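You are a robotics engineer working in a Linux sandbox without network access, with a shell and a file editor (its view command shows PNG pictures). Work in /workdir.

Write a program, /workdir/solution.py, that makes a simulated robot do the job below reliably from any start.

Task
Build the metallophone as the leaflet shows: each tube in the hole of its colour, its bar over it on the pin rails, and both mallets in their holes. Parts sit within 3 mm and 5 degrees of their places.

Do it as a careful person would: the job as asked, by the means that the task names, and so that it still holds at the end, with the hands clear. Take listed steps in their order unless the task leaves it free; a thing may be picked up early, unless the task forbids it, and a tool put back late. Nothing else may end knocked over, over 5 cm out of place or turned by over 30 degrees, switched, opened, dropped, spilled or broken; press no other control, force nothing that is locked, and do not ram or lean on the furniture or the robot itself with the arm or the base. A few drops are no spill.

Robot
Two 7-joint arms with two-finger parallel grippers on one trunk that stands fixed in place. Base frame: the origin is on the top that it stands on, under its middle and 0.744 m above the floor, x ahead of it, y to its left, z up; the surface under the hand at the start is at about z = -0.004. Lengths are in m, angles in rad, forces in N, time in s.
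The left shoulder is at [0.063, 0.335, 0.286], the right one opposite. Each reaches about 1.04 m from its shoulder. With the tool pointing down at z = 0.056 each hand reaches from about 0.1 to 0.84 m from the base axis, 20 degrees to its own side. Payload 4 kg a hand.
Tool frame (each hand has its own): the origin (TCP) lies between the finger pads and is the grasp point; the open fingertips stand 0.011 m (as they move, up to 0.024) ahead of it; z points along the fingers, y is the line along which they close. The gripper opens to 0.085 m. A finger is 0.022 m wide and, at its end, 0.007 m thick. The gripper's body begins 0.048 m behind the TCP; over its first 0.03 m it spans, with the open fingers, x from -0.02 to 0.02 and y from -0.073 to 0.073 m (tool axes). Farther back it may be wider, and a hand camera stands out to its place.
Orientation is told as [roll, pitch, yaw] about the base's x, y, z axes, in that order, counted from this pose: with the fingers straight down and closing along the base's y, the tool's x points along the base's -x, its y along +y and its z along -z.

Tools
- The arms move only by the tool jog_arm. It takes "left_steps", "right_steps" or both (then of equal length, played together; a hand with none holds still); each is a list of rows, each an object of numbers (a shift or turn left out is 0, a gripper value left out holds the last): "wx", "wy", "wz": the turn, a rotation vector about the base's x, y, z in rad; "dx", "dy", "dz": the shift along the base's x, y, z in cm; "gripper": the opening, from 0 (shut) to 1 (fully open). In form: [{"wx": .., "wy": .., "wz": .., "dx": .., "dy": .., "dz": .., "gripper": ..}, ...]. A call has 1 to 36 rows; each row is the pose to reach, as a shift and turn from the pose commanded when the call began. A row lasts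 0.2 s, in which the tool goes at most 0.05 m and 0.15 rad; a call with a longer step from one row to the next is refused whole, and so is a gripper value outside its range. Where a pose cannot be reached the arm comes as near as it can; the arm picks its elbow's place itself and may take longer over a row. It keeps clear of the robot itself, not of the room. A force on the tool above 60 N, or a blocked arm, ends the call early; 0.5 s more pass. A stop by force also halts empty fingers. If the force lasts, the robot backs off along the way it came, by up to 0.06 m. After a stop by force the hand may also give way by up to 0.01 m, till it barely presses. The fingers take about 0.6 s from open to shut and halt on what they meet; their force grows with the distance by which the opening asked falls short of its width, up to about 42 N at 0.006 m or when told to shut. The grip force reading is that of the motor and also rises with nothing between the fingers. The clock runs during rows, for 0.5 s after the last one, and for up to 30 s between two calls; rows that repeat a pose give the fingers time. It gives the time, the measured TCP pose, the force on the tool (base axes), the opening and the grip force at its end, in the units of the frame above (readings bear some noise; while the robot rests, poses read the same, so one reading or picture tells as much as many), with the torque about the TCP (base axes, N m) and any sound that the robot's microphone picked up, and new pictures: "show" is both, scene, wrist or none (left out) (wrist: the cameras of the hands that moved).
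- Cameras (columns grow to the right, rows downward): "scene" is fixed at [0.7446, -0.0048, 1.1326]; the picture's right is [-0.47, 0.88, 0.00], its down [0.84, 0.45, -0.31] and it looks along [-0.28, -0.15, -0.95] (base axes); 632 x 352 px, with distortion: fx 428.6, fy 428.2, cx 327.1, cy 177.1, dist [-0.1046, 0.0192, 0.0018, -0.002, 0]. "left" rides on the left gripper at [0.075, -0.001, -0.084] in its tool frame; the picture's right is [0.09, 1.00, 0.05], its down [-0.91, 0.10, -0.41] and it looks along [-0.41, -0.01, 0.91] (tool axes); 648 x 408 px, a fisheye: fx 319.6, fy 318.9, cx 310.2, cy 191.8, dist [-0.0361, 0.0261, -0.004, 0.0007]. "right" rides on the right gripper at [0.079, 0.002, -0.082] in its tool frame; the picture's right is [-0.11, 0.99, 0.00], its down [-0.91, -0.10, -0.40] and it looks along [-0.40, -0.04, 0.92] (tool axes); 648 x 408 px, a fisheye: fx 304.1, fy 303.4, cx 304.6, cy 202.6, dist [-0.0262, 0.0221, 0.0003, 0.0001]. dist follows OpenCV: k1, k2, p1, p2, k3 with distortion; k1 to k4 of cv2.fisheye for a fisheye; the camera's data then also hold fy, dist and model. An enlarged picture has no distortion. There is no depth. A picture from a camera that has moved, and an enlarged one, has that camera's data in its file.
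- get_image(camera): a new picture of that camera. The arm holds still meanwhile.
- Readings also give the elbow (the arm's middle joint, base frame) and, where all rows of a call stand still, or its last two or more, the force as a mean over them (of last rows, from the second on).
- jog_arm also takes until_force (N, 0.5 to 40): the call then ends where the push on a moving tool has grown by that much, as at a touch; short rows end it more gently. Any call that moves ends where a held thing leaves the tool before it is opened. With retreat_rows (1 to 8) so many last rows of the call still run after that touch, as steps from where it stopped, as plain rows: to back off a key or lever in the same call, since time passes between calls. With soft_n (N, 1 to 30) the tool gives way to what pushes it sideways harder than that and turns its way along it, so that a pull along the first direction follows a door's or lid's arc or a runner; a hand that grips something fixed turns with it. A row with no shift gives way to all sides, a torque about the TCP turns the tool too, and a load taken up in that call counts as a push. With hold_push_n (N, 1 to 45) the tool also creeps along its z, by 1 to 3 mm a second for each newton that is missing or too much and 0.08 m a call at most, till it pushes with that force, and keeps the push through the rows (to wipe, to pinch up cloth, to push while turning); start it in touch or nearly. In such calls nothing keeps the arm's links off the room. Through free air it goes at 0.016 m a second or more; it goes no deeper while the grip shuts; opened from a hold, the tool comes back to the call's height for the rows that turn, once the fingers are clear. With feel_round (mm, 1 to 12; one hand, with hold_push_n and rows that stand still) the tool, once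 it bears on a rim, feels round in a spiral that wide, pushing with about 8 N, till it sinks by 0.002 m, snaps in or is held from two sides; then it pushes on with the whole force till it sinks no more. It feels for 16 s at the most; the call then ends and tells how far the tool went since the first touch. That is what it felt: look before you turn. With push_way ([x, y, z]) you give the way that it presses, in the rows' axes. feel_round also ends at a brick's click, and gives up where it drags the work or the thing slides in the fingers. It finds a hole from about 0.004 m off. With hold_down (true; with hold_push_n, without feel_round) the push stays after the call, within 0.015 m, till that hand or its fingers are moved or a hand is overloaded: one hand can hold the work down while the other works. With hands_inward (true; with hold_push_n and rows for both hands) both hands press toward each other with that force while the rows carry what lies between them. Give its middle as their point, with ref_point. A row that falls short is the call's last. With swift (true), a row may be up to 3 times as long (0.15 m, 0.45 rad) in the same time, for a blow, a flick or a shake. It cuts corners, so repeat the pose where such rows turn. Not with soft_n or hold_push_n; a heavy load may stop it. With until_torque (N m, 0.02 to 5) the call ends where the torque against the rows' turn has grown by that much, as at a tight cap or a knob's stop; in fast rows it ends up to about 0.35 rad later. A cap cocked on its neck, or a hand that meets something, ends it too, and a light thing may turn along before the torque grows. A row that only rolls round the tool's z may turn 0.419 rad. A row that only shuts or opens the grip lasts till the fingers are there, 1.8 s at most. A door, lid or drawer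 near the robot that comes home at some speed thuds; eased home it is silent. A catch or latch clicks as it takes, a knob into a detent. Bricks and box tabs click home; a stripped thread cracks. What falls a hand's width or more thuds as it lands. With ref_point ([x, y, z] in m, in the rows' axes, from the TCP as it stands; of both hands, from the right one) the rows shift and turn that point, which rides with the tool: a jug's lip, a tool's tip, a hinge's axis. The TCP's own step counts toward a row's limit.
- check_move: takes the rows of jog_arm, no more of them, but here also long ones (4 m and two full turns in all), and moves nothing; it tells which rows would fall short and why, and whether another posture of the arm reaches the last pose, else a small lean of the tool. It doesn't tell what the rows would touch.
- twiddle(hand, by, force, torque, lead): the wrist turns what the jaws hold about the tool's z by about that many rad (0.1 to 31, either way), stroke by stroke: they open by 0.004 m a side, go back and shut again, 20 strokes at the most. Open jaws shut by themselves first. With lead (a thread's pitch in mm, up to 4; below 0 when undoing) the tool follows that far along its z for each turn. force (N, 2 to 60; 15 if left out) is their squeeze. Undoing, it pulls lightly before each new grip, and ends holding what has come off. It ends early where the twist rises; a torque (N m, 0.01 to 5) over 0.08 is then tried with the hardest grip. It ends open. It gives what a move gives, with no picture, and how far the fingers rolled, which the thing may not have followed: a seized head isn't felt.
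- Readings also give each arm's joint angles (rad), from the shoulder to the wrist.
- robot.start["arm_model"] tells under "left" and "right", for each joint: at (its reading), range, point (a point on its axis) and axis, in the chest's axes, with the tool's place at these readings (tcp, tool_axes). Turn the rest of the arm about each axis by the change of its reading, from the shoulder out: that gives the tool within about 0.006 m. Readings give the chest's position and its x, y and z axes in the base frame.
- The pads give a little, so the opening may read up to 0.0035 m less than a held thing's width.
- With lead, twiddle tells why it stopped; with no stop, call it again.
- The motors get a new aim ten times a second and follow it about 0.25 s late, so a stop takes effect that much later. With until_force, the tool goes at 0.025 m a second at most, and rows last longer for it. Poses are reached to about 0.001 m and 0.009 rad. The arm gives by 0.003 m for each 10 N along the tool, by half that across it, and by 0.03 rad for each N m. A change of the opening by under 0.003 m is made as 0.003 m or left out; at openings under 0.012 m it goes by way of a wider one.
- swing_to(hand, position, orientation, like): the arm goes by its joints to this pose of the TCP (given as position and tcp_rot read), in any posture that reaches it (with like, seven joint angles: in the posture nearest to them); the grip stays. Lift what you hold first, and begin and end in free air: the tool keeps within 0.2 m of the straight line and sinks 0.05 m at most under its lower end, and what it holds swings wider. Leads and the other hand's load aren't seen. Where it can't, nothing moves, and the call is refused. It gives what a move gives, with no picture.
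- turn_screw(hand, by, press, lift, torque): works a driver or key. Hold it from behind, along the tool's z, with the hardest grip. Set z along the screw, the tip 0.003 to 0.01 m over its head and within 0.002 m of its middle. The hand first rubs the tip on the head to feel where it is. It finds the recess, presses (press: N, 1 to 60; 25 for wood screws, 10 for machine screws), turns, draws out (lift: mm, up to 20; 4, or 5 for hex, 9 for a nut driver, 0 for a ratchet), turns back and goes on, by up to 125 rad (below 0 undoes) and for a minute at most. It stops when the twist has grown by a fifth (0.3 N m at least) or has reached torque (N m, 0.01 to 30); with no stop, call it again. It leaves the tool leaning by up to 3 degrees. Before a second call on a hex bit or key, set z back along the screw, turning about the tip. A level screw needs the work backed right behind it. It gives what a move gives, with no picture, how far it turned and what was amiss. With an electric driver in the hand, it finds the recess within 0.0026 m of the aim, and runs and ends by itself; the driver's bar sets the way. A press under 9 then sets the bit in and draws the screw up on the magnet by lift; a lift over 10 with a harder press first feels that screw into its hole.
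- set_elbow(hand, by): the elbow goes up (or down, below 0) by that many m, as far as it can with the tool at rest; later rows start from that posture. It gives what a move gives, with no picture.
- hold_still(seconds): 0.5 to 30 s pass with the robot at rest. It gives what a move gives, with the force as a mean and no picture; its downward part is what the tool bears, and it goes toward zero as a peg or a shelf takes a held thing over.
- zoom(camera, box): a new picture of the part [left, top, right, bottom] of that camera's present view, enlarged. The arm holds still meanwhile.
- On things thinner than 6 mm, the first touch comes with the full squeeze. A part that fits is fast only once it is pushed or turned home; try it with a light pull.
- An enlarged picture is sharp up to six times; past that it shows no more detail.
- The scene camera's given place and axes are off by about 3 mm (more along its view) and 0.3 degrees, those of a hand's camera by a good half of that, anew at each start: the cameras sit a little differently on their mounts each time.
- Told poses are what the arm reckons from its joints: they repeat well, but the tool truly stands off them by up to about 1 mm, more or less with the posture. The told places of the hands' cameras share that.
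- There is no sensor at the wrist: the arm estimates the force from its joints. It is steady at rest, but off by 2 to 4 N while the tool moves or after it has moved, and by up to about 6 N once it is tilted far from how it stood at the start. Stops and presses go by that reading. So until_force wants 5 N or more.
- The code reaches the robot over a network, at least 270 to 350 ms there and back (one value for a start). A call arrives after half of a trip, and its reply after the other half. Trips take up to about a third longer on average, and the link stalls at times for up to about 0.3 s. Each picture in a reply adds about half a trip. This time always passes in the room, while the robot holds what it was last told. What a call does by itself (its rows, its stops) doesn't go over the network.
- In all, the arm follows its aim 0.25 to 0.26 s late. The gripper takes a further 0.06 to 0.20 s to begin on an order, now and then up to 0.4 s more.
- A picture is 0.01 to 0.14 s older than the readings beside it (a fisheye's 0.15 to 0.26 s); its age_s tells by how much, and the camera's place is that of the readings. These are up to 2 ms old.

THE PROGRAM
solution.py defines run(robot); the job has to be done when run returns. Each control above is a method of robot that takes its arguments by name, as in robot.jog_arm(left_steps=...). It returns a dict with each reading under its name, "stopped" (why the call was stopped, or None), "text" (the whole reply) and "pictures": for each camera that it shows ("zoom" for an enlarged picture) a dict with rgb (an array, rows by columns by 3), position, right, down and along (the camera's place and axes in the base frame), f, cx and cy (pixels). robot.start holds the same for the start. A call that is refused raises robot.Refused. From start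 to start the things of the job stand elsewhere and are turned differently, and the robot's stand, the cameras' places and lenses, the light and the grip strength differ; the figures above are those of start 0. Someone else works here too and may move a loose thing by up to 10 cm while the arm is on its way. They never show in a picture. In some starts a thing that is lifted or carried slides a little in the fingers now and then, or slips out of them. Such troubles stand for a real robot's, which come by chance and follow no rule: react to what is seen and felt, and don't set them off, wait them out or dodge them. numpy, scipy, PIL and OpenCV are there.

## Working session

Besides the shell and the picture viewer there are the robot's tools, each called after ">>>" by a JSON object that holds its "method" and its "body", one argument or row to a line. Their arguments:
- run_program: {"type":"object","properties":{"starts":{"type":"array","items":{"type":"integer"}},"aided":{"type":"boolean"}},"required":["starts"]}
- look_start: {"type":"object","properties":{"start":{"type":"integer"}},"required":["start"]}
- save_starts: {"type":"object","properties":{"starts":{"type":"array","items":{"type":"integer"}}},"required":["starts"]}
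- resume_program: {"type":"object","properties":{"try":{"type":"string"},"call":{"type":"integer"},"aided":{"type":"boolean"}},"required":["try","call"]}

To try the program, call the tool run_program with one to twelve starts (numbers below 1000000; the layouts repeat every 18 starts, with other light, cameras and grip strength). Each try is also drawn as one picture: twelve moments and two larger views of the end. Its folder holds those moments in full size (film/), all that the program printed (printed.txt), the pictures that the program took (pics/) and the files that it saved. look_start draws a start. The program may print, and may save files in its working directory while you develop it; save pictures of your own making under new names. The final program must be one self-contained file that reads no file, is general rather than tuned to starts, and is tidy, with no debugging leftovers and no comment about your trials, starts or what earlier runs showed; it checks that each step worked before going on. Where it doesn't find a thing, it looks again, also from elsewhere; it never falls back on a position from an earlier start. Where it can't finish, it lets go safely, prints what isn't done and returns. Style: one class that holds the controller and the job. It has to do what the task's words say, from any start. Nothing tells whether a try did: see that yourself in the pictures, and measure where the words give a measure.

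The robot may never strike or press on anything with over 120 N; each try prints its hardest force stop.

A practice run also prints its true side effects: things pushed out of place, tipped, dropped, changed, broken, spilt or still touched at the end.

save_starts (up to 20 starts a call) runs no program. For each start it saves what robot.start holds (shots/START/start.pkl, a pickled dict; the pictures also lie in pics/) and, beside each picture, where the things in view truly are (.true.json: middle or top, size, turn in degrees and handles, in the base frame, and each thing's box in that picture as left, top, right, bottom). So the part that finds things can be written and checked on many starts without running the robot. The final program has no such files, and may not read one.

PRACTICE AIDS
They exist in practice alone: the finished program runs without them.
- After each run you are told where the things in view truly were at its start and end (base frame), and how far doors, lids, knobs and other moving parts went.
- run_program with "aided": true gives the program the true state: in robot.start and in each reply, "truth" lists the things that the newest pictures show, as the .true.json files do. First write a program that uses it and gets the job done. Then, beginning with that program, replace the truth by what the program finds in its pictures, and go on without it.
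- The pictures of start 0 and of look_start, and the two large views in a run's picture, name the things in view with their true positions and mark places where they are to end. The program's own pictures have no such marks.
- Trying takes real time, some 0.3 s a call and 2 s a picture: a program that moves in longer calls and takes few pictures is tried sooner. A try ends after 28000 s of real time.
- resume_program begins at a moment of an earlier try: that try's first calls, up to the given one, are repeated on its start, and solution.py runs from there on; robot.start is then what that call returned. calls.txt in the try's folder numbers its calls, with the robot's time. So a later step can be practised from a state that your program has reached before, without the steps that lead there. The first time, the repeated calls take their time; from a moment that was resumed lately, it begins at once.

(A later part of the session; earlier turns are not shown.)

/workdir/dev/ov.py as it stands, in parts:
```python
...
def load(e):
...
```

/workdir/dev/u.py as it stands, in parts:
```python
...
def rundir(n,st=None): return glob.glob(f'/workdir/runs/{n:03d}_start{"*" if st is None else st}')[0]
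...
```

```bash
cd /workdir; cat src/g_survey.py src/h_plan.py src/i_work.py src/z_tail.py
```

```text
    # ------------------------------------------------------------ finding the things

    @staticmethod
    def ring_colours(views, shape, pose):
        colours = np.hstack([colours_at(view, shape, pose).reshape(8, -1, 3) for view in views])
        return np.ma.median(np.ma.masked_invalid(colours), 1).filled(0)

    def frame_in(self, view):
        """Search one picture for the frame. Gives the score, pose and size of the best match."""
        best = (-1, None, None)
        for size in (0.94, 0.98, 1.02, 1.06):
            shape = frame_shape(size)
            rings = Record(**{**vars(shape), "drawn": []})
            rows = search([view], rings, (place((0.45, 0, 0)), 0.35, 0.5), [FRAME_HEIGHT * size - 0.005],
                          yaws=np.arange(0, np.pi, 0.04), count=2)
            for (_, row), holes_off, flip in product(rows, range(-2, 3), (0, np.pi)):
                pose = row @ place((holes_off * HOLE_PITCH * size, 0, 0), (0, 0, flip))
                score, pose = best_of([view], shape, pose, slides(0.003, 0.0015, 0.02, 0.01), slack=0.002)
                seen = self.ring_colours([view], shape, pose)
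                score = (score + np.mean([likeness(*pair) for pair in zip(seen, COLOURS.values())])) / 2
                if score > best[0]:
                    best = (score, pose, size)
        return best

    def find_frame(self):
        """Look for the frame with a hand's camera: where the fixed camera suggests, then elsewhere."""
        suggested = self.frame_in(self.overview())[1][:3, 3]
        for spot in (suggested, *lattice([0.45], [-0.15, 0.15, -0.4, 0.4], [FRAME_HEIGHT])):
            hand = self.hands_near(spot)[0]
            self.look_down_on(hand, spot, np.clip(self.twist(hand), -2.3, 2.3))
            score, pose, size = self.frame_in(self.look(hand))
            print('frame',hand,score,pose[:3,3],size)#DEV
            if score > 0.42:
                self.size, self.frame = size, Record(shape=frame_shape(size), pose=pose)
                return True
        return False

    def hands_near(self, spot):
        return sorted(HANDS, key=lambda hand: norm(self.arms[hand].shoulder - spot))

    def fly_over(self):
        """Pictures of the whole table from both hands, and enlarged ones of the frame."""
        wide, close = [], []
        middle = self.frame.pose[:3, 3]
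        ends = carry(self.frame.pose, np.array([[0.33, 0, -0.08], [-0.33, 0, -0.08]]))
        corners = carry(self.frame.pose, self.frame.shape.drawn[0].points)
        for hand in self.hands_near(middle):
            end, way = ends[np.argmax(ends[:, 1] * self.arms[hand].shoulder[1])], np.sign(self.twist(hand))
            for target, twist, lean in ((end, 2.3, 0), (middle, 2.3, 0.4), (middle, 0.8, -0.3), (end, -0.6, 0),
                                        (middle, -0.8, 0), (middle, -2.3, 0)):
                self.look_down_on(hand, target, way * twist, lean=lean)
                close.append(self.look(hand, corners))
                wide.append(self.look(hand))
        return wide, close

    def calibrate(self, views):
        """Work out the frame's pose and size, and how the cameras truly sit, from views of the frame."""
        shape, rough = self.frame.shape, self.frame.pose
        spots = lattice(HOLES_X, [-0.05, 0.05], [0]) * self.size
        sightings = []
        for view in views:
            _, pose = best_of([view], shape, rough, slides(0.014, 0.002, 0.01, 0.01, 0.012), slack=0.002, spacing=0.008)
            pose = fit([view], shape, pose, np.diag([0.005] * 3 + [0.004, 0.004, 0.02]), reach=0.0025)
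            print(view.camera,agreement([view], shape, [pose]),pose[:3,3]-rough[:3,3])#DEV
            if agreement([view], shape, [pose])[0] > 0.4:
                shown = in_sight(view, carry(pose, spots))
                sightings.append((view, spots[shown], carry(inv(view.pose) @ pose, spots[shown])))

        def unpacked(unknowns):
            errors = {name: place(*(six.reshape(2, 3) * MOUNT_ERRORS[name in HANDS]))
                      for name, six in zip(self.cameras, unknowns[5:].reshape(-1, 6))}
            return nudge(rough, unknowns[:3] / 1000, UP * unknowns[3] / 1000), 1 + unknowns[4] / 1000, errors

        def misses(unknowns):
            pose, growth, errors = unpacked(unknowns)
            out = [unknowns[5:]]
            for view, points, seen in sightings:
                expected = carry(inv(view.told @ errors[view.camera]) @ pose, points * growth)
                out.append((unit(expected) * norm(seen, axis=1)[:, None] - seen).ravel() / 0.0008)
            return np.concatenate(out)

        sol = least_squares(misses, np.zeros(23), loss="soft_l1")
        pose, growth, errors = unpacked(sol.x)
        print('calib',sol.x.round(1),(sol.fun[18:].std()*.8).round(2),abs(sol.fun[18:]*.8).max().round(2))#DEV
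        self.size *= growth
        self.frame = Record(shape=frame_shape(self.size), pose=pose)
        self.table = pose[2, 3] - FRAME_HEIGHT * self.size
        for name, camera in self.cameras.items():
            camera.error = errors[name]
        return all(sum(view.camera == hand for view, _, _ in sightings) >= 3 for hand in HANDS)

    def balance_colours(self, views):
        """Take each camera's colour cast from the rings on the frame."""
        for name, camera in self.cameras.items():
            own = [self.corrected(view) for view in views if view.camera == name]
            seen = self.ring_colours(own, self.frame.shape, self.frame.pose)
            if seen.any(1).all():
                camera.balance[:] = np.mean(list(COLOURS.values()), 0) / seen.mean(0)

    def find_leaflet(self, views):
        """The leaflet is the tallest thing to keep clear of. Any straight edge behind the frame may be its foot."""
        edge, behind = make_shape(1, [], [rectangle(0.2, 0.0005)], level=0.002), (self.frame.pose @ place((0, 0.22, 0)), 0.7, 0.2)
        edges = search(views, edge, behind, [self.table], yaws=spread(0.6, 0.02), others=self.bodies(), count=16)
        along, tried = lattice(spread(0.12, 0.006), spread(0.004, 0.004), [0]), []
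        for (_, foot), size in product(edges, 1 + spread(0.12, 0.02)):
            changes = np.pad(along @ foot[:3, :3].T, ((0, 0), (0, 3)))
            tried.append((*best_of(views, leaflet_shape(size), foot, changes, slack=0.003, spacing=0.03), size))
        best = 0.3
        for _, pose, size in sorted(tried, key=lambda one: -one[0])[:6]:
            shape = leaflet_shape(size)
            pose = fit(views, shape, pose, LEVEL, reach=0.006, spacing=0.01)
            score = agreement(views, shape, [pose], self.bodies(self.leaflet), 0.001, 0.01)[0]
            if score > best:
                best, self.leaflet = score, Record(shape=shape, pose=pose)
        if self.leaflet: print('leaflet',best,self.leaflet.shape.level/.13,(inv(self.frame.pose)@self.leaflet.pose)[:3,3],gap(self.frame.pose,self.leaflet.pose)[1])#DEV

    def evidence(self, views, part, pose):
        """How well the pictures show the part at a pose, by its edges and its colour (0 to 1)."""
        others, alike, weight = self.bodies(part), 0.0, 1.0
        for view in views:
            colours = colours_at(view, part.shape, pose, others) * view.balance
            colours = colours[np.isfinite(colours[:, 0])]
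            if len(colours):
                trust = len(colours) / (1 + (norm(pose[:3, 3] - view.pose[:3, 3]) / view.focal[0] / 0.0015) ** 4)
                alike, weight = alike + trust * likeness(np.median(colours, 0), part.colour), weight + trust
        edges = agreement(views, part.shape, [pose], others, 0.0004)[0]
        self.dbg=(round(edges,2),round(alike/weight,2))#DEV
        return np.sqrt(max(edges, 0) * alike / weight)

    def sightings(self, views, part, area):
        """Scores and poses at which the part may stand the right way up."""
        others, found = self.bodies(part), []
        yaws = np.arange(0, np.pi, 0.005 / part.shape.solids[0].high[0]) if part.kind in ("bar", "rail") else [0]
        for _, pose in search(views, part.shape, area, self.table + part.stands[:1], part.colour, yaws=yaws,
                              others=others, count=4):
            pose = fit(views, part.shape, pose, LEVEL, others, 0.003, 0.002)
            found.append((self.evidence(views, part, pose), pose))
        return found

    def find_parts(self, views, parts, area):
        """Share out what the pictures show among the parts, so that no two claim the same thing."""
        for part in parts:
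            part.pose = None
        found = [(score, row, pose) for row, part in enumerate(parts) for score, pose in self.sightings(views, part, area)]
        spots, claims = [], {}
        for score, row, pose in sorted(found, key=lambda one: -one[0]):
            core = carry(pose, parts[row].skin * 0.6)
            if score > 0.25 and clearance(core, 0, self.bodies()).min() > 0:
                same = [spot for spot, body in enumerate(spots) if clearance(core, 0, [body]).min() < 0]
                claims.setdefault((row, same[0] if same else len(spots)), (score, pose))
                spots += [] if same else [(parts[row].shape.solids, pose)]
        scores = np.zeros((len(parts), len(spots)))
        for cell, (score, _) in claims.items():
            scores[cell] = score
        self.scores=scores#DEV
        for cell in zip(*linear_sum_assignment(-scores)):
            if cell in claims:
                parts[cell[0]].pose = claims[cell][1]

    def furnish(self):
        """The table, the racks under the bars and the block that holds the mallets."""
        self.ground = [([block(2, 2, -0.1, 0)], place(UP * self.table))]
        rack = [block(0.07, 0.04, 0, 0.005), *(block(0.025, 0.04, 0, RACK_HEIGHT * self.size, (x, 0)) for x in (-0.046, 0.046))]
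        balls = [part.pose[:2, 3] for part in self.parts if part.kind == "mallet" and part.pose is not None]
        for part in self.parts:
            if part.kind == "bar" and part.pose is not None and part.pose[2, 3] > self.table + part.stands.mean():
                self.ground.append((rack, nudge(part.pose, UP * (self.table - part.pose[2, 3]))))
        if balls:
            stand = place((*np.mean(balls, 0), self.table), UP * np.arctan2(*(balls[-1] - balls[0])[::-1]))
            self.furniture.append(([block(0.06, 0.031, 0, 0.042 * self.size)], stand))

    def survey(self):
        """Find the frame, calibrate the cameras on it and find all other things. Gives whether that worked."""
        if not self.find_frame():
            return False
        wide, close = self.fly_over()
        wide.append(self.overview())
        if not self.calibrate(close + wide[-1:]):
            return False
        self.balance_colours(wide)
        self.find_leaflet(wide)
        self.parts = make_parts(self.size)
        self.find_parts(wide, self.parts, (self.frame.pose, 0.65, 0.35))
        self.furnish()
        return True

    # ------------------------------------------------------------ planning

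    def strain(self, hand, tool, rise):
        """How awkward a pose, and the one that far above it, are for the arm; infinite beyond its limits."""
        spare = np.array([[(posture.stretch - STRETCH[0]) / 0.04, (STRETCH[1] - posture.stretch) / 0.02,
                           (2.9 - abs(posture.twist)) / 0.7, (2.0 - posture.bend) / 0.15, (posture.bend - 0.3) / 0.3]
                          for posture in (self.posture(hand, tool), self.posture(hand, nudge(tool, UP * rise)))]).min(0)
        if spare.min() < 0 or any(hand == other and np.allclose(tool, pose, atol=0.12) and
                                  norm(gap(tool, pose)[0]) < 0.02 for other, pose in self.unreached):
            return np.inf
        return np.arccos(min(-tool[2, 2], 1)) + ((1 - spare).clip(0) ** 2).sum()

    def crowding(self, grasp, part, bodies):
        """How tight the way straight down to a grasp is; infinite where the hand or the arm would touch."""
        column = [nudge(grasp.tool, UP * rise) for rise in np.arange(0, 0.125, 0.012)]
        free = min(hand_room(column, grasp.opening, bodies + self.furniture).min(),
                   self.arm_room(grasp.hand, column[:1], part)[0] / 2)
        return np.inf if free < 0.0025 else 0.7 * max(1 - free / 0.014, 0) ** 2

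    def grasps(self, part):
        """Costs and ways in which a hand might take the part as it lies."""
        axis = part.pose[:3, 2]
        if part.round and abs(axis[2]) > 0.95:
            closings = unit(np.cross(axis, circle(1, corners=24)))
        else:
            closings = np.outer([1, -1], unit(np.cross(axis, UP)) if part.round else part.pose[:3, 1])
        rolls, offsets = ([0], [0]) if part.round else (spread(0.36, 0.09), spread(0.037, 0.037) * self.size)
        options = []
        for closing, pitch, roll in product(closings, spread(0.8, 0.2), rolls):
            ahead = unit(np.cross(UP, closing))
            axes = place(part.pose[:3, 3])
            axes[:3, :3] = np.c_[ahead, closing, np.cross(ahead, closing)]
            axes = axes @ place(turn=(roll, 0, 0)) @ place(turn=(0, pitch, 0))
            for offset, hand in product(offsets, HANDS):
                spot = nudge(axes, offset * part.pose[:3, 0])
                corner = np.clip(pitch / 0.3, -1, 1) * (part.bite - 0.011)
                tool = spot @ place((-corner, 0, part.bite - finger_length(part.shape.width)))
                cost = self.strain(hand, tool, HOVER) + 2 * abs(roll) + 14 * abs(offset)
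                cost += 0.02 * abs(self.posture(hand, tool).twist - self.twist(hand))
                options += [(cost + 120 * shy, Record(hand=hand, tool=tool @ place((0, 0, -shy)),
                                                      opening=part.shape.width + 0.01 + 0.008 * abs(roll)))
                            for shy in (0, 0.002, 0.004)]
        return options

    def free_seats(self, part):
        """The part's seats that no other part has taken. Those of bars follow the pins as they were measured."""
        taken = [other.pose[:3, 3] for other in self.parts if other.seated and other is not part]
        seats = [self.frame.pose @ seat for seat in part.seats]
        return [seat for seat in seats if all(norm(seat[:3, 3] - at) > 0.008 for at in taken)]

    def releases(self, hand, part, grip, goals, drop):
        """Ways to let go of the held part at one of the goals, or at most drop above it, cheapest first."""
        def surcharge(release):
            heights = np.arange(0, drop + 0.0005, 0.001)
            under = self.bodies(part, built=[True]) + self.ground
            clear = hand_room([nudge(release.tool, UP * height) for height in heights], release.opening, under) > 0.001
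            if not clear[-1]:
                return np.inf
            release.drop = heights[len(clear) - np.argmin(np.r_[clear[::-1], False])]
            return 40 * release.drop + self.crowding(release, part, self.bodies(part, built=[False]))

        options = []
        for goal, spin in product(goals, np.arange(0, 2 * np.pi, np.pi / (12 if part.round else 1))):
            tool = goal @ place(turn=UP * spin) @ grip
            cost = self.strain(hand, tool, part.shape.entry + 0.015) + (1.5 if part.kind == "bar" and spin else 0)
            options.append((cost, Record(hand=hand, tool=tool, opening=part.shape.width + 0.006)))
        return cheapest_first(options, surcharge)

    def plans(self, part, goals, drop):
        """Grasps that serve both to take the part and to put it at one of the goals, cheapest first."""
        def surcharge(grasp):
            if hand_room([grasp.tool], grasp.opening, self.ground)[0] < 0.0008:
                return np.inf
            cost = self.crowding(grasp, part, self.bodies(part))
            if cost < np.inf:
                ways = self.releases(grasp.hand, part, inv(part.pose) @ grasp.tool, goals, drop)
                more, grasp.release = next(ways, (np.inf, None))
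                cost += more
            return cost

        return cheapest_first(self.grasps(part), surcharge)

    # ------------------------------------------------------------ measuring from close by

    def tool_in(self, view):
        """The tool's pose when a picture was taken; this is finer than the readings."""
        return view.told @ inv(self.cameras[view.camera].mount)

    def shift_frame(self, pose):
        for part in self.parts:
            if part.seated:
                part.pose = pose @ inv(self.frame.pose) @ part.pose
        self.frame.pose = pose

    def measure_frame(self, view, reach=0.003):
        """Gives whether the picture shows the frame about where it was."""
        others = self.bodies(self.frame)
        pose = fit([view], self.frame.shape, self.frame.pose, STEADY, others, reach)
        score = agreement([view], self.frame.shape, [pose], others)[0]
        self.note('frame', score, gap(self.frame.pose, pose))#DEV
        if score > 0.3:
            self.shift_frame(pose)
        return score > 0.3

    def measure_held(self, view, afresh):
        """Where the held part sits in the fingers, between which it may have slid. Gives whether it shows."""
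        part, tool = self.held.part, self.tool_in(view)
        pose = tool @ inv(self.held.grip)
        old = pose#DEV
        if afresh:
            slid = lattice(spread(0.006, 0.002), [0], spread(0.008, 0.002), [0], spread(0.2, 0.02), [0])
            _, pose = best_of([view], part.shape, pose, in_axes(tool, slid), slack=0.001)
        pose = fit([view], part.shape, pose, in_axes(tool, IN_HAND), reach=0.0025 if afresh else 0.001)
        score = agreement([view], part.shape, [pose])[0]
        self.note('held', score, [c @ tool[:3, :3] for c in gap(old, pose)])#DEV
        if score > 0.35:
            part.pose, self.held.grip = pose, inv(pose) @ tool
        return score > 0.35

    # ------------------------------------------------------------ the job

    def pick(self, part, grasp):
        hand, grip = grasp.hand, inv(part.pose) @ grasp.tool
        self.park(HANDS[hand == "left"])
        if not self.travel(hand, nudge(grasp.tool, UP * HOVER), grasp.opening):
            return False
        view = self.look(hand, carry(part.pose, part.skin * 1.2))
        _, pose = best_of([view], part.shape, part.pose, slides(0.005, 0.001), self.bodies(part), 0.0007)
        pose = fit([view], part.shape, pose, LEVEL, self.bodies(part))
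        self.note('pick', self.evidence([view], part, pose), gap(part.pose, pose))#DEV
        part.pose = pose
        self.show(view, 'pick')#DEV
        tool = part.pose @ grip
        self.move(hand, [nudge(tool, UP * 0.02), tool], until_force=10)
        self.set_fingers(hand, 0)
        self.note('closed', self.opening(hand) * 1000, gap(tool, self.tool(hand)))#DEV
        if abs(self.opening(hand) - part.shape.width) > 0.005:
            self.set_fingers(hand, grasp.opening)
            self.move(hand, [nudge(self.aim[hand], UP * HOVER)])
            return False
        self.held = Record(hand=hand, part=part, grip=grip)
        return self.move(hand, [nudge(self.aim[hand], UP * (0.06 if part.kind == "mallet" else 0.02))], step=0.01)

    def deliver(self, release):
        hand, part = self.held.hand, self.held.part
        seat = inv(self.frame.pose) @ release.tool @ inv(self.held.grip)
        rise = part.shape.entry + 0.012
        if not self.travel(hand, nudge(release.tool, UP * rise)):
            return False
        for turn in range(5):
            goal = self.frame.pose @ seat
            part.pose = self.tool(hand) @ inv(self.held.grip)
            view = self.look(hand, np.vstack([carry(part.pose, part.skin), goal[:3, 3] + circle(0.06)]))
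            self.measure_held(view, turn == 0)
            self.measure_frame(view)
            self.show(view, 'held')#DEV
            goal = self.frame.pose @ seat
            miss = carry(part.pose, part.shape.tips) - carry(goal, part.shape.tips) - UP * part.shape.entry
            print('   miss', (miss * 1000).round(2).tolist(), gap(goal, part.pose)[1].round(3))#DEV
            if turn and norm(miss[:, :2], axis=1).max() < 0.0004:
                break
            wanted = nudge(goal, UP * (part.shape.entry + 0.003)) @ self.held.grip
            aim = nudge(self.aim[hand], *gap(self.tool_in(view), wanted))
            self.move(hand, [nudge(aim, UP * 0.008), aim], step=0.004, rest=2)
        down = part.pose[2, 3] - goal[2, 3] - release.drop
        before = self.tool(hand)
        self.move(hand, [nudge(self.aim[hand], -UP * down)], step=0.004, until_force=8)
        self.note('down', down * 1000, gap(before, self.tool(hand)))#DEV
        print('   force', self.readings[hand + '_force'])#DEV
        self.set_fingers(hand, self.opening(hand) + 0.006)
        self.held = None
        self.move(hand, [nudge(self.aim[hand], UP * 0.03)], step=0.015, rest=1)
        part.pose, part.seated = goal, True
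        view = self.look(hand, np.vstack([carry(part.pose, part.skin), goal[:3, 3] + circle(0.06)]))
        self.measure_frame(view)
        pose = fit([view], part.shape, part.pose, np.diag([0.003] * 3 + [0.03] * 3), self.bodies(part), 0.003)
        self.note('seated', self.evidence([view], part, pose), [c @ self.frame.pose[:3, :3] for c in gap(part.pose, pose)])#DEV
        part.pose = pose
        self.show(view, 'seated')#DEV
        return True

    def build(self):
        self.survey()
        for part in self.parts:
            _, grasp = next(self.plans(part, self.free_seats(part), min(part.shape.entry - 0.004, 0.012)))
            print(part.name, grasp.hand, round(_, 2), self.readings['clock'], len(self.robot.log))#DEV
            if not (self.pick(part, grasp) and self.deliver(grasp.release)):
                print("failed", part.name)
                self.held = None
                part.pose = None
        self.overview()


def run(robot):
    MetallophoneBuilder(robot).build()
```

```bash
cd /workdir; cat dev/rec.py dev/u.py dev/ov.py dev/jl.py dev/sh.py dev/t11.py; ls runs runs/*008* | head -40; nproc; free -g
```

```text
# ---- development recorder
import pickle as _pickle, time as _time, traceback as _tb
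np.set_printoptions(precision=4, suppress=True, linewidth=200)
_run = run
class _Rec:
    def __init__(s, robot):
        s.shown = []; s._r = robot; s.start = robot.start; s.Refused = robot.Refused; s.log = [('start', {}, s._strip(robot.start), 0)]
    def _strip(s, r):
        r = dict(r); r['pictures'] = {c: {k: v for k, v in p.items() if k != 'rgb'} for c, p in r.get('pictures', {}).items()}
        return r
    def __getattr__(s, name):
        def call(**kw):
            t = _time.time()
            try: r = getattr(s._r, name)(**kw)
            except s.Refused as e:
                s.log.append((name, kw, str(e), 0)); print('  !! refused', len(s.log)-1, name, e); raise
            s.log.append((name, kw, s._strip(r), _time.time() - t))
            if r['stopped']: print('  !! stopped', len(s.log)-1, r['stopped'][:150])
            for line in r['text'].split('\n'):
                if name != 'check_move' and ('reach' in line or 'sound' in line or 'heard' in line): print('  !!', len(s.log)-1, line[:200])
            return r
        return call
def run(robot):
    rec = _Rec(robot); t = _time.time(); c = _time.process_time()
    try: _run(rec)
    except Exception: print('CRASH', _tb.format_exc())
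    finally:
        _pickle.dump(rec.log, open('log.pkl', 'wb')); _pickle.dump(rec.shown, open('shown.pkl', 'wb'))
        print('real %.0f cpu %.0f calls %d' % (_time.time() - t, _time.process_time() - c, len(rec.log)))
        print(' ' * 2500)
def _note(self, what, score, change):
    print('   %s %.2f %s %s' % (what, score, (change[0] * 1000).round(1).tolist(), (change[1] * 1000).round().astype(int).tolist()))
def _show(self, view, label):
    things = {p.name: (p.pose, p.seated) for p in self.parts}
    self.robot.shown.append((len(self.robot.log) - 1, label, view.camera, view.pose, np.packbits(view.mask), self.size, self.frame.pose, things, self.held.part.name if self.held else None))
MetallophoneBuilder.note, MetallophoneBuilder.show = _note, _show
import json,glob,pickle,numpy as np,cv2
def truth(i):
    T={}
    for c in ['scene','left','right']:
        for t in json.load(open(f'/workdir/shots/{i}/pics/000_{c}.true.json'))['things']: T[t['name']]=t
    return T
def start(i): return pickle.load(open(f'/workdir/shots/{i}/start.pkl','rb'))
def loadpic(path):
    p=json.load(open(path[:-4]+'.json')); p['rgb']=cv2.imread(path)[:,:,::-1].copy(); return p
def ray(p,uv):
    uv=np.array(uv,float).reshape(-1,1,2)
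    K=np.array([[p['f'],0,p['cx']],[0,p.get('fy',p['f']),p['cy']],[0,0,1]])
    m=p.get('model')
    if m=='fisheye': n=cv2.fisheye.undistortPoints(uv,K,np.array(p['dist'],float))
    else: n=cv2.undistortPoints(uv,K,np.array(p.get('dist',[0,0,0,0,0]),float))
    n=n.reshape(-1,2); R=np.array([p['right'],p['down'],p['along']],float)
    d=np.c_[n,np.ones(len(n))]@R
    return d/np.linalg.norm(d,axis=1)[:,None]
def onz(p,uv,z):
    d=ray(p,uv); o=np.array(p['position']); return o+d*((z-o[2])/d[:,2])[:,None]
def tri(obs):
    A=np.zeros((3,3));b=np.zeros(3)
    for p,uv in obs:
        d=ray(p,uv)[0];M=np.eye(3)-np.outer(d,d);A+=M;b+=M@np.array(p['position'])
    return np.linalg.solve(A,b)
def sheet(ims,path,cols=3,w=648,labels=None):
    out=[]
    for k,im in enumerate(ims):
        im=np.ascontiguousarray(im)
        if im.ndim==2: im=np.dstack([im]*3)
        im=cv2.resize(im,(w,int(round(im.shape[0]*w/im.shape[1]))),interpolation=cv2.INTER_AREA if w<im.shape[1] else cv2.INTER_CUBIC)
        if labels is not None: cv2.putText(im,str(labels[k]),(4,16),0,0.55,(255,255,255),1)
        out.append(im)
    rows=[]
    for i in range(0,len(out),cols):
        r=out[i:i+cols];h=max(x.shape[0] for x in r)
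        r=[np.pad(x,((0,h-x.shape[0]),(0,0),(0,0))) for x in r]+[np.zeros((h,w,3),np.uint8)]*(cols-len(r))
        rows.append(np.hstack(r))
    cv2.imwrite(path,np.vstack(rows)[:,:,::-1])
class Done(Exception): pass
class Replay:
    class Refused(Exception): pass
    def __init__(s,run):
        s.dir=run; s.log=pickle.load(open(run+'/log.pkl','rb')); s.at=0
        fs=sorted([f for f in glob.glob(run+'/pics/*.png') if '/000_' not in f],key=lambda f:int(f.split('/')[-1].split('_')[0]))
        s.files={}; k=0
        for i,e in enumerate(s.log):
            if i and isinstance(e[2],dict):
                for c in e[2]['pictures']: s.files[i,c]=fs[k]; k+=1
        for c in s.log[0][2]['pictures']: s.files[0,c]=f'{run}/pics/000_{c}.png'
        s.start=s.reply(0)
    def reply(s,i):
        r=dict(s.log[i][2]); r['pictures']={c:dict(p,rgb=cv2.imread(s.files[i,c])[:,:,::-1].copy()) for c,p in r['pictures'].items()}
        return r
    def __getattr__(s,name):
        def call(**kw):
            s.at+=1
            if s.at>=len(s.log): raise Done('end of log')
            if s.log[s.at][0]!=name: raise Done(f'diverged at {s.at}: {name} vs {s.log[s.at][0]}')
            if isinstance(s.log[s.at][2],str): raise s.Refused(s.log[s.at][2])
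            return s.reply(s.at)
        return call
SURVEYS={int(d.split('start')[-1]):d for d in glob.glob('/workdir/runs/00[56]_*')}
SURVEYS=dict(sorted(SURVEYS.items()))
def rundir(n,st=None): return glob.glob(f'/workdir/runs/{n:03d}_start{"*" if st is None else st}')[0]
np.set_printoptions(precision=4,suppress=True,linewidth=200)
def draw(view,things,scale=1,others=()):
    import sol
    im=np.clip(view.rgb*1.3*(0.5+0.5*view.mask[...,None]),0,255).astype(np.uint8)
    if scale!=1: im=cv2.resize(im,None,fx=scale,fy=scale,interpolation=cv2.INTER_CUBIC)
    for shape,pose in things:
        if pose is None: continue
        d=np.linalg.norm(pose[:3,3]-view.pose[:3,3])/view.focal[0]/scale
        p,_=sol.outline(view,shape,pose,others,d*3.5)
        for q in (sol.project(view,sol.carry(pose,p))+.5)*scale-.5:
            x,y=int(round(q[0])),int(round(q[1]))
            if 0<=x<im.shape[1] and 0<=y<im.shape[0]: im[y,x]=(0,255,255)
    return im
def old_survey(i):
    """builder + views from the first survey runs"""
    import sol
    r=Replay(SURVEYS[i]); b=sol.MetallophoneBuilder(r); wide=[];close=[]
    for k,e in enumerate(r.log):
        if k==0 or isinstance(e[2],str): continue
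        if e[0] in('get_image','zoom'):
            r.at=k-1
            v=b.look(e[1]['camera'],None if e[0]=='get_image' else np.array([[.4,0,0]]))
            (wide if e[0]=='get_image' else close).append(v)
        else: b.readings.update(e[2])
    return b,wide[0],wide[1:],close
def calibrated(i):
    b,scene,wide,close=old_survey(i)
    b.size,b.frame,b.table,err=pickle.load(open(f'/workdir/dev/cal{i}.pkl','rb'))
    import sol
    b.frame.shape=sol.frame_shape(b.size)
    for n in err: b.cameras[n].error=err[n]
    for v in wide+close+[scene]: b.corrected(v)
    return b,scene,wide,close
def true_pose(t,size):
    import sol
    if 'tube' in t['name']:
        n=list(sol.COLOURS).index(t['name'].split()[0])
        return sol.place(np.add(t['centre'],[0,0,(sol.TUBE_LENGTHS[n]-sol.COLLAR_HEIGHT)/2*size]))
    return sol.place(t['centre'],[0,0,np.radians(t['yaw']+90)])
def crop(view,things,pts,size=300,others=()):
    import sol
    px=sol.project(view,pts)
    if px.min()<-900: return None
    lo,hi=px.min(0),px.max(0);c=(lo+hi)/2;r=max((hi-lo).max()/2*1.15,8)
    if not(0<c[0]<view.rgb.shape[1] and 0<c[1]<view.rgb.shape[0]): return None
    k=size/(2*r);M=np.array([[k,0,size/2-k*c[0]],[0,k,size/2-k*c[1]]])
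    im=cv2.warpAffine(np.clip(view.rgb*1.4*(0.6+0.4*view.mask[...,None]),0,255).astype(np.uint8),M,(size,size),flags=cv2.INTER_CUBIC)
    for shape,pose in things:
        d=np.linalg.norm(pose[:3,3]-view.pose[:3,3])/view.focal[0]/k
        p,_=sol.outline(view,shape,pose,others,d*4)
        for q in sol.project(view,sol.carry(pose,p))*k+M[:,2]:
            x,y=int(round(q[0])),int(round(q[1]))
            if 0<=x<size and 0<=y<size: im[y,x]=(0,255,255)
    return im
import sys
from u import *
from sol import *
def shown(run):
    r=Replay(run);out={}
    for k,label,cam,pose,mask,size,fp,things,held in pickle.load(open(run+'/shown.pkl','rb')): out[k]=(r,k,label,cam,pose,mask,size,fp,things,held)
    return out
def load(e):
    r,k,label,cam,pose,mask,size,fp,things,held=e
    v=make_view(list(r.reply(k)['pictures'].values())[0],cam);v.pose=pose;v.mask=np.unpackbits(mask)[:v.mask.size].reshape(v.mask.shape)
    b=MetallophoneBuilder(Record(start=r.start));b.size=size;b.frame=Record(shape=frame_shape(size),pose=fp);b.parts=make_parts(size);b.table=fp[2,3]-FRAME_HEIGHT*size
    for e in r.log[:k]:
        if isinstance(e[2],dict): b.readings.update(e[2])
    for p in b.parts: p.pose,p.seated=things[p.name]
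    v.balance=np.array([1.2,1.25,1.4],np.float32);b.P={p.name:p for p in b.parts}
    return b,v,f'{k} {label} {held or ""}'
if __name__=='__main__':
    S=shown(rundir(int(sys.argv[1]),int(sys.argv[2])))
    if len(sys.argv)==3: print([(k,e[2][0]) for k,e in S.items()]);exit()
    ims=[];labs=[]
    for k in map(int,sys.argv[3].split(',')):
        b,v,l=load(S[min(j for j in S if j>=k)]);im=draw(v,[])
        for t in [b.frame]+b.parts:
            if t.pose is not None:
                o=draw(v,[(t.shape,t.pose)],others=b.bodies(t));m=(o==(0,255,255)).all(2);im[m]=o[m]
        ims.append(im);labs.append(l)
    sheet(ims,'../v/s.png',int(sys.argv[4]) if len(sys.argv)>4 else 2,int(sys.argv[5]) if len(sys.argv)>5 else 648,labs)
import sys
from u import *
from sol import *
L=pickle.load(open(rundir(int(sys.argv[1]),int(sys.argv[2]))+'/log.pkl','rb'))
b=MetallophoneBuilder(Record(start=start(0)));last=None
for k,e in enumerate(L):
    if k==0 or (e[0] in('jog_arm','set_elbow','swing_to') and isinstance(e[2],dict) and int(sys.argv[4])<=k<=int(sys.argv[5])):
        h=e[1].get('hand') or (list(e[1]) or [sys.argv[3]])[0].split('_')[0]
        if h==sys.argv[3]:
            b.readings.update(e[2]);p=b.posture(h,b.tool(h));q=np.array(e[2][h+'_joint angles'])
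            if last is None or abs(q-last).max()>.25: print(k,e[0][:3],q.round(2),b.tool(h)[:3,3].round(2),round(norm(p.elbow-e[2][h+'_elbow']),3),round(p.twist,2))
            last=q
import sys
from u import *
run=glob.glob(f'/workdir/runs/{int(sys.argv[1]):03d}_*')[0]
fs=sorted(glob.glob(run+'/pics/*.png'),key=lambda f:int(f.split('/')[-1].split('_')[0]))
sel=sys.argv[2]
if sel[0].isdigit():
    ids=[int(x) for x in sel.split(',')] if '-' not in sel else range(int(sel.split('-')[0]),int(sel.split('-')[1])+1)
    fs=[f for f in fs if int(f.split('/')[-1].split('_')[0]) in ids]
else: fs=[f for f in fs if any(k in f.split('/')[-1] for k in sel.split(',')) and '000_' not in f]
cols=int(sys.argv[3]) if len(sys.argv)>3 else 4; w=int(sys.argv[4]) if len(sys.argv)>4 else 380
sheet([cv2.imread(f)[:,:,::-1] for f in fs],'/workdir/v/s.png',cols,w,[f.split('/')[-1][:-4] for f in fs])
from u import *
from sol import *
import time,sys
from multiprocessing import Pool
def one(i):
    b=pickle.load(open(f'world{i}.pkl','rb'));out=[];t=time.time()
    for p in b.parts:
        if p.kind=='bar':
            if p.pose[:3,0]@true_pose(truth(i)[p.name.replace(' bar',' tone bar')],1)[:3,0]<0: p.pose=p.pose@place(turn=UP*np.pi)
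        c,g=next(b.plans(p,b.free_seats(p),min(p.shape.entry-0.004,0.012)),(None,None))
        if g is None: out.append(p.name+' NONE');p.pose=b.free_seats(p)[0]
        else:
            G=inv(p.pose)@g.tool;roll=np.arcsin(G[2,1]);pit=np.arcsin(G[2,0]);p.pose=g.release.tool@inv(G)
            if c>0.7: out.append(f'{p.name} {c:.2f} {g.hand[0]} p{pit:.1f} r{roll:.2f} o{carry(G,UP*.02)[0]*1000:.0f} d{g.release.drop*1000:.0f}'+(' FLIP' if p.kind=='bar' and p.pose[:3,0]@b.frame.pose[:3,1]<0 else ''))
        p.seated=True
    print(i,round(time.time()-t),'; '.join(out))
Pool(2).map(one,SURVEYS)
runs:
002_start0
003_start0
004_start0
005_start0
006_start11
006_start13
006_start17
006_start2
006_start3
006_start4
006_start7
006_start8
006_start9
008_start4
008_start9

runs/008_start4:
calls.txt
film
film.png
log.pkl
pics
printed.txt
shown.pkl
solution.py

runs/008_start9:
calls.txt
film
film.png
log.pkl
pics
printed.txt
shown.pkl
solution.py
2
               total        used        free      shared  buff/cache   available
Mem:               3           0           3           0           0           3
Swap:              0           0           0
```

View /workdir/runs/008_start9/film.png

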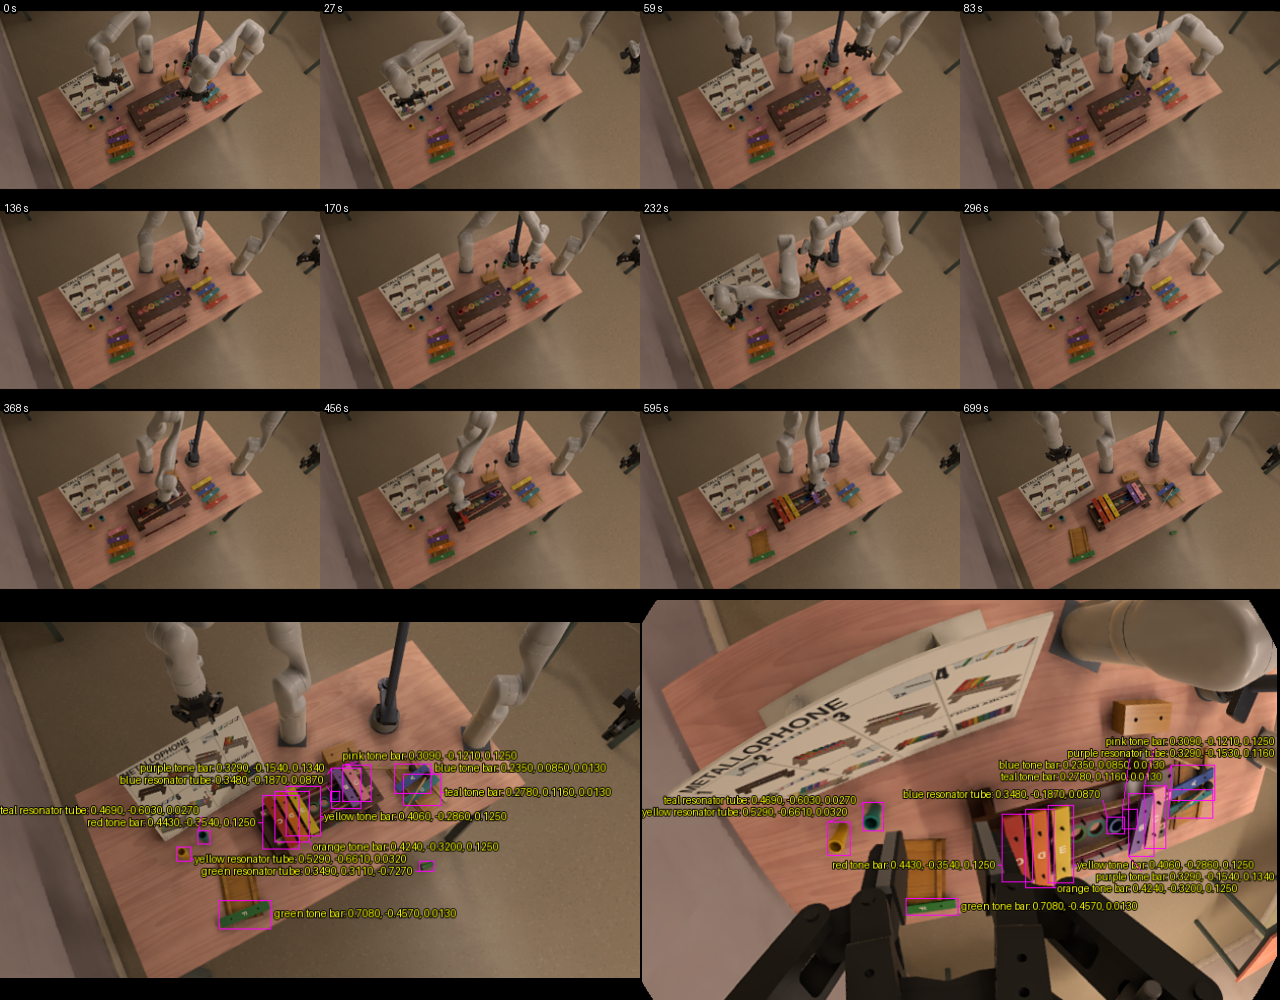

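```bash
cd /workdir; grep -v '^ *$' runs/008_start4/printed.txt | cut -c1-200 | tail -60
```

```text
   miss [[-0.49, -0.09, 1.36], [-0.48, -0.1, 1.48]] [-0.001  0.001  0.   ]
   held 0.51 [0.0, -0.0, -0.1] [0, -2, 0]
   frame 0.76 [-0.2, -0.1, 0.2] [0, -1, -1]
   miss [[-0.26, 0.37, 1.56], [-0.23, 0.32, 1.6]] [0.    0.001 0.001]
  !! stopped 339 stopped in row 3 (right hand): the force on the tool changed by as much as was asked; the commanded pose now lies on the row's line, as far along as t
   down 10.68 [0.2, 0.2, -2.7] [-3, 6, 0]
   force [0.1, 1.3, -1.0]
   frame 0.68 [0.1, -0.1, 0.6] [-1, 0, 2]
   seated 0.60 [0.1, 0.2, 0.2] [6, 0, 19]
pink bar right 0.37 717.3 343
   pick 0.73 [0.0, 0.4, -0.8] [0, 0, 1]
   closed 29.60 [-0.1, -0.1, -0.0] [3, -4, -3]
   held 0.91 [0.3, -0.4, 0.1] [2, -12, -2]
   frame 0.75 [-0.0, 0.0, -0.5] [0, 0, 1]
   miss [[-0.34, 0.57, 12.94], [-0.11, 0.19, 14.11]] [-0.006  0.015  0.006]
   held 0.47 [-0.1, 0.1, 1.8] [0, -39, -7]
   frame 0.72 [0.3, 0.1, -0.1] [0, 0, 0]
   miss [[-0.38, -0.18, 1.77], [-0.23, -0.33, 4.82]] [-0.017  0.039  0.003]
   held 0.53 [-0.3, 0.2, 1.7] [1, -34, -1]
   frame 0.75 [-0.2, 0.1, 0.5] [0, 0, 0]
   miss [[-0.21, -0.31, -0.54], [-0.05, -0.52, 1.75]] [-0.017  0.027  0.004]
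   held 0.49 [-0.0, 0.0, 0.3] [-1, -13, 1]
   frame 0.72 [-0.1, 0.2, -1.0] [0, 0, 0]
   miss [[0.13, -0.54, 2.03], [-0.11, -0.13, 3.12]] [-0.011  0.011 -0.007]
   held 0.50 [-0.0, 0.0, 0.2] [-3, -4, 0]
   frame 0.74 [-0.3, 0.4, -0.9] [0, -1, 0]
   miss [[0.39, -0.06, 4.1], [0.49, -0.23, 4.16]] [0.    0.001 0.003]
  !! stopped 359 stopped in row 3 (right hand): the force on the tool changed by as much as was asked; the commanded pose now lies on the row's line, as far along as t
   down 11.22 [0.5, 0.7, -2.9] [-1, -3, -2]
   force [0.5, 0.3, -0.7]
   frame 0.62 [0.1, -0.2, -0.2] [0, 0, 0]
   seated 0.68 [0.1, -0.2, 0.5] [-4, 1, -6]
first mallet left 0.01 752.6 363
   pick 0.77 [0.8, -0.0, -0.1] [0, 0, 3]
   closed 25.30 [0.3, 0.6, -0.5] [-2, -2, -7]
failed first mallet
second mallet right 0.01 772.0 369
   pick 0.45 [-0.2, -1.8, 0.0] [0, 0, -1]
   closed 24.80 [-0.4, -0.3, -0.2] [-1, -3, -1]
   held 0.87 [3.3, -0.2, -2.9] [7, -16, -1]
   frame 0.80 [0.8, -1.3, 1.6] [1, 0, 1]
   miss [[-1.0, -1.21, 12.92]] [-0.02  -0.011 -0.001]
   held 0.82 [-0.1, -0.0, 0.2] [0, 1, 0]
   frame 0.81 [-0.2, 0.0, 0.2] [0, 0, 1]
   miss [[0.1, 0.65, 2.54]] [ 0.002 -0.    -0.002]
   held 0.82 [0.0, 0.0, 0.0] [0, 0, 0]
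   frame 0.81 [0.3, -0.2, -0.0] [0, 0, 0]
   miss [[0.28, 0.98, 3.1]] [ 0.003 -0.001 -0.002]
   held 0.82 [-0.1, 0.0, 0.0] [0, 1, 0]
   frame 0.81 [0.0, 0.2, 0.1] [0, 0, 0]
   miss [[0.11, -1.21, 4.24]] [-0.005  0.003  0.004]
   held 0.81 [-0.1, -0.0, 0.3] [0, 1, -1]
   frame 0.81 [-0.2, 0.2, -0.1] [0, 0, 1]
   miss [[-0.38, 0.72, 1.19]] [0.003 0.    0.005]
  !! stopped 386 stopped in row 25 (right hand): the force on the tool changed by as much as was asked; the commanded pose now lies on the row's line, as far along as 
   down 98.72 [-0.5, -0.1, -89.9] [0, 0, 0]
   force [1.3, 0.1, -0.7]
   frame 0.78 [0.3, -0.1, -0.5] [0, 0, 0]
   seated 0.57 [0.2, 0.5, 3.3] [1, -1, 4]
real 1280 cpu 124 calls 392
```

```bash
cd /workdir/dev; python3 - <<'E'
from u import *
L=pickle.load(open(rundir(8,4)+'/log.pkl','rb'))
for k in range(363,370):
    n,kw,r,t=L[k]
    rows=[v for kk,v in kw.items() if 'steps' in kk]
    print(k,n,{a:b for a,b in kw.items() if 'steps' not in a}, (len(rows[0]),{a:round(b,3) for a,b in rows[0][-1].items()}) if rows else '')
    if n=='jog_arm': print('    ',r['left_position'],r['left_tcp_rot'],r['left_force'],r['left_joint angles'],r['left_gripper_width'])
print(L[368][2]['text'])
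E
grep -n -i "check_move" -A3 /workdir/runs/00[234]*/printed.txt | head -30 | cut -c1-400
```

```text
363 jog_arm {} (21, {'dx': -7.936, 'dy': -49.804, 'dz': 21.073, 'wx': 0.041, 'wy': 0.115, 'wz': -1.647})
     [0.2605, 0.5504, 0.3998] [0.002, 0.002, -2.325] [-0.3, 1.1, 0.8] [0.108, -0.098, 0.857, 1.623, 0.073, 1.58, -0.07] 0.0232
364 jog_arm {} (28, {'dx': -1.951, 'dy': -80.034, 'dz': -14.514, 'wx': 0.001, 'wy': 0.0, 'wz': -2.132})
     [0.2408, -0.2498, 0.2543] [-0.002, 0.002, 1.829] [2.3, 0.9, -1.6] [1.11, 0.806, -0.412, 0.864, 0.295, 1.515, -0.106] 0.036
365 zoom {'camera': 'left', 'box': [310, 115, 409, 289]} 
366 jog_arm {'until_force': 10} (2, {'dx': 0.073, 'dy': -0.012, 'dz': -3.994, 'wx': 0.001, 'wy': 0.0, 'wz': 0.004})
     [0.2419, -0.2495, 0.214] [-0.002, 0.002, 1.829] [2.4, -0.7, 0.2] [1.098, 0.824, -0.405, 0.962, 0.3, 1.403, -0.12] 0.036
367 jog_arm {} (1, {'dx': 0.0, 'dy': 0.0, 'dz': 0.0, 'wx': 0.0, 'wy': 0.0, 'wz': 0.0, 'gripper': 0.0})
     [0.2417, -0.2496, 0.2142] [-0.002, 0.002, 1.829] [2.4, -0.6, 0.6] [1.1, 0.824, -0.405, 0.962, 0.3, 1.403, -0.12] 0.0253
368 jog_arm {} (7, {'dx': 0.0, 'dy': 0.0, 'dz': 6.0, 'wx': 0.0, 'wy': 0.0, 'wz': 0.0})
     [0.2411, -0.2498, 0.2753] [-0.002, 0.004, 1.829] [1.8, 0.6, -0.1] [1.121, 0.801, -0.405, 0.803, 0.288, 1.576, -0.094] 0.0253
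369 jog_arm {} (27, {'dx': 1.856, 'dy': 79.989, 'dz': 12.533, 'wx': -0.001, 'wy': 0.002, 'wz': 2.234})
     [0.26, 0.5499, 0.3997] [0.004, 0.005, -2.217] [2.1, -0.1, -1.4] [0.075, -0.099, 0.827, 1.625, 0.072, 1.578, -0.176] 0.0248
clock: 772.0
left_position: [0.2411, -0.2498, 0.2753]
left_tcp_rot: [-0.002, 0.004, 1.829]
left_force: [1.8, 0.6, -0.1]
left_torque: [-0.18, 0.22, -0.11]
left_gripper_width: 0.0253
left_grip_force: 37.7
left_joint angles: [1.121, 0.801, -0.405, 0.803, 0.288, 1.576, -0.094]
left_elbow: [0.1961, 0.062, 0.58]
right_position: [0.259, -0.5503, 0.3996]
right_tcp_rot: [0.005, 0.005, 2.019]
right_force: [-0.5, 0.9, -0.2]
right_torque: [0.1, -0.08, -0.16]
right_gripper_width: 0.0355
right_grip_force: 0.1
right_joint angles: [0.227, -0.12, 0.941, 1.628, 0.105, 1.581, -0.412]
right_elbow: [0.0179, -0.3479, 0.704]
left joints allow a turn about the tool's z of: [3.316, -3.316]
chest position: [-0.0001, -0.0002, 0.2858]
chest axes: [[1.0, 0.0, 0.0], [0.0, 1.0, 0.0], [0.0, 0.0, 1.0]]
```

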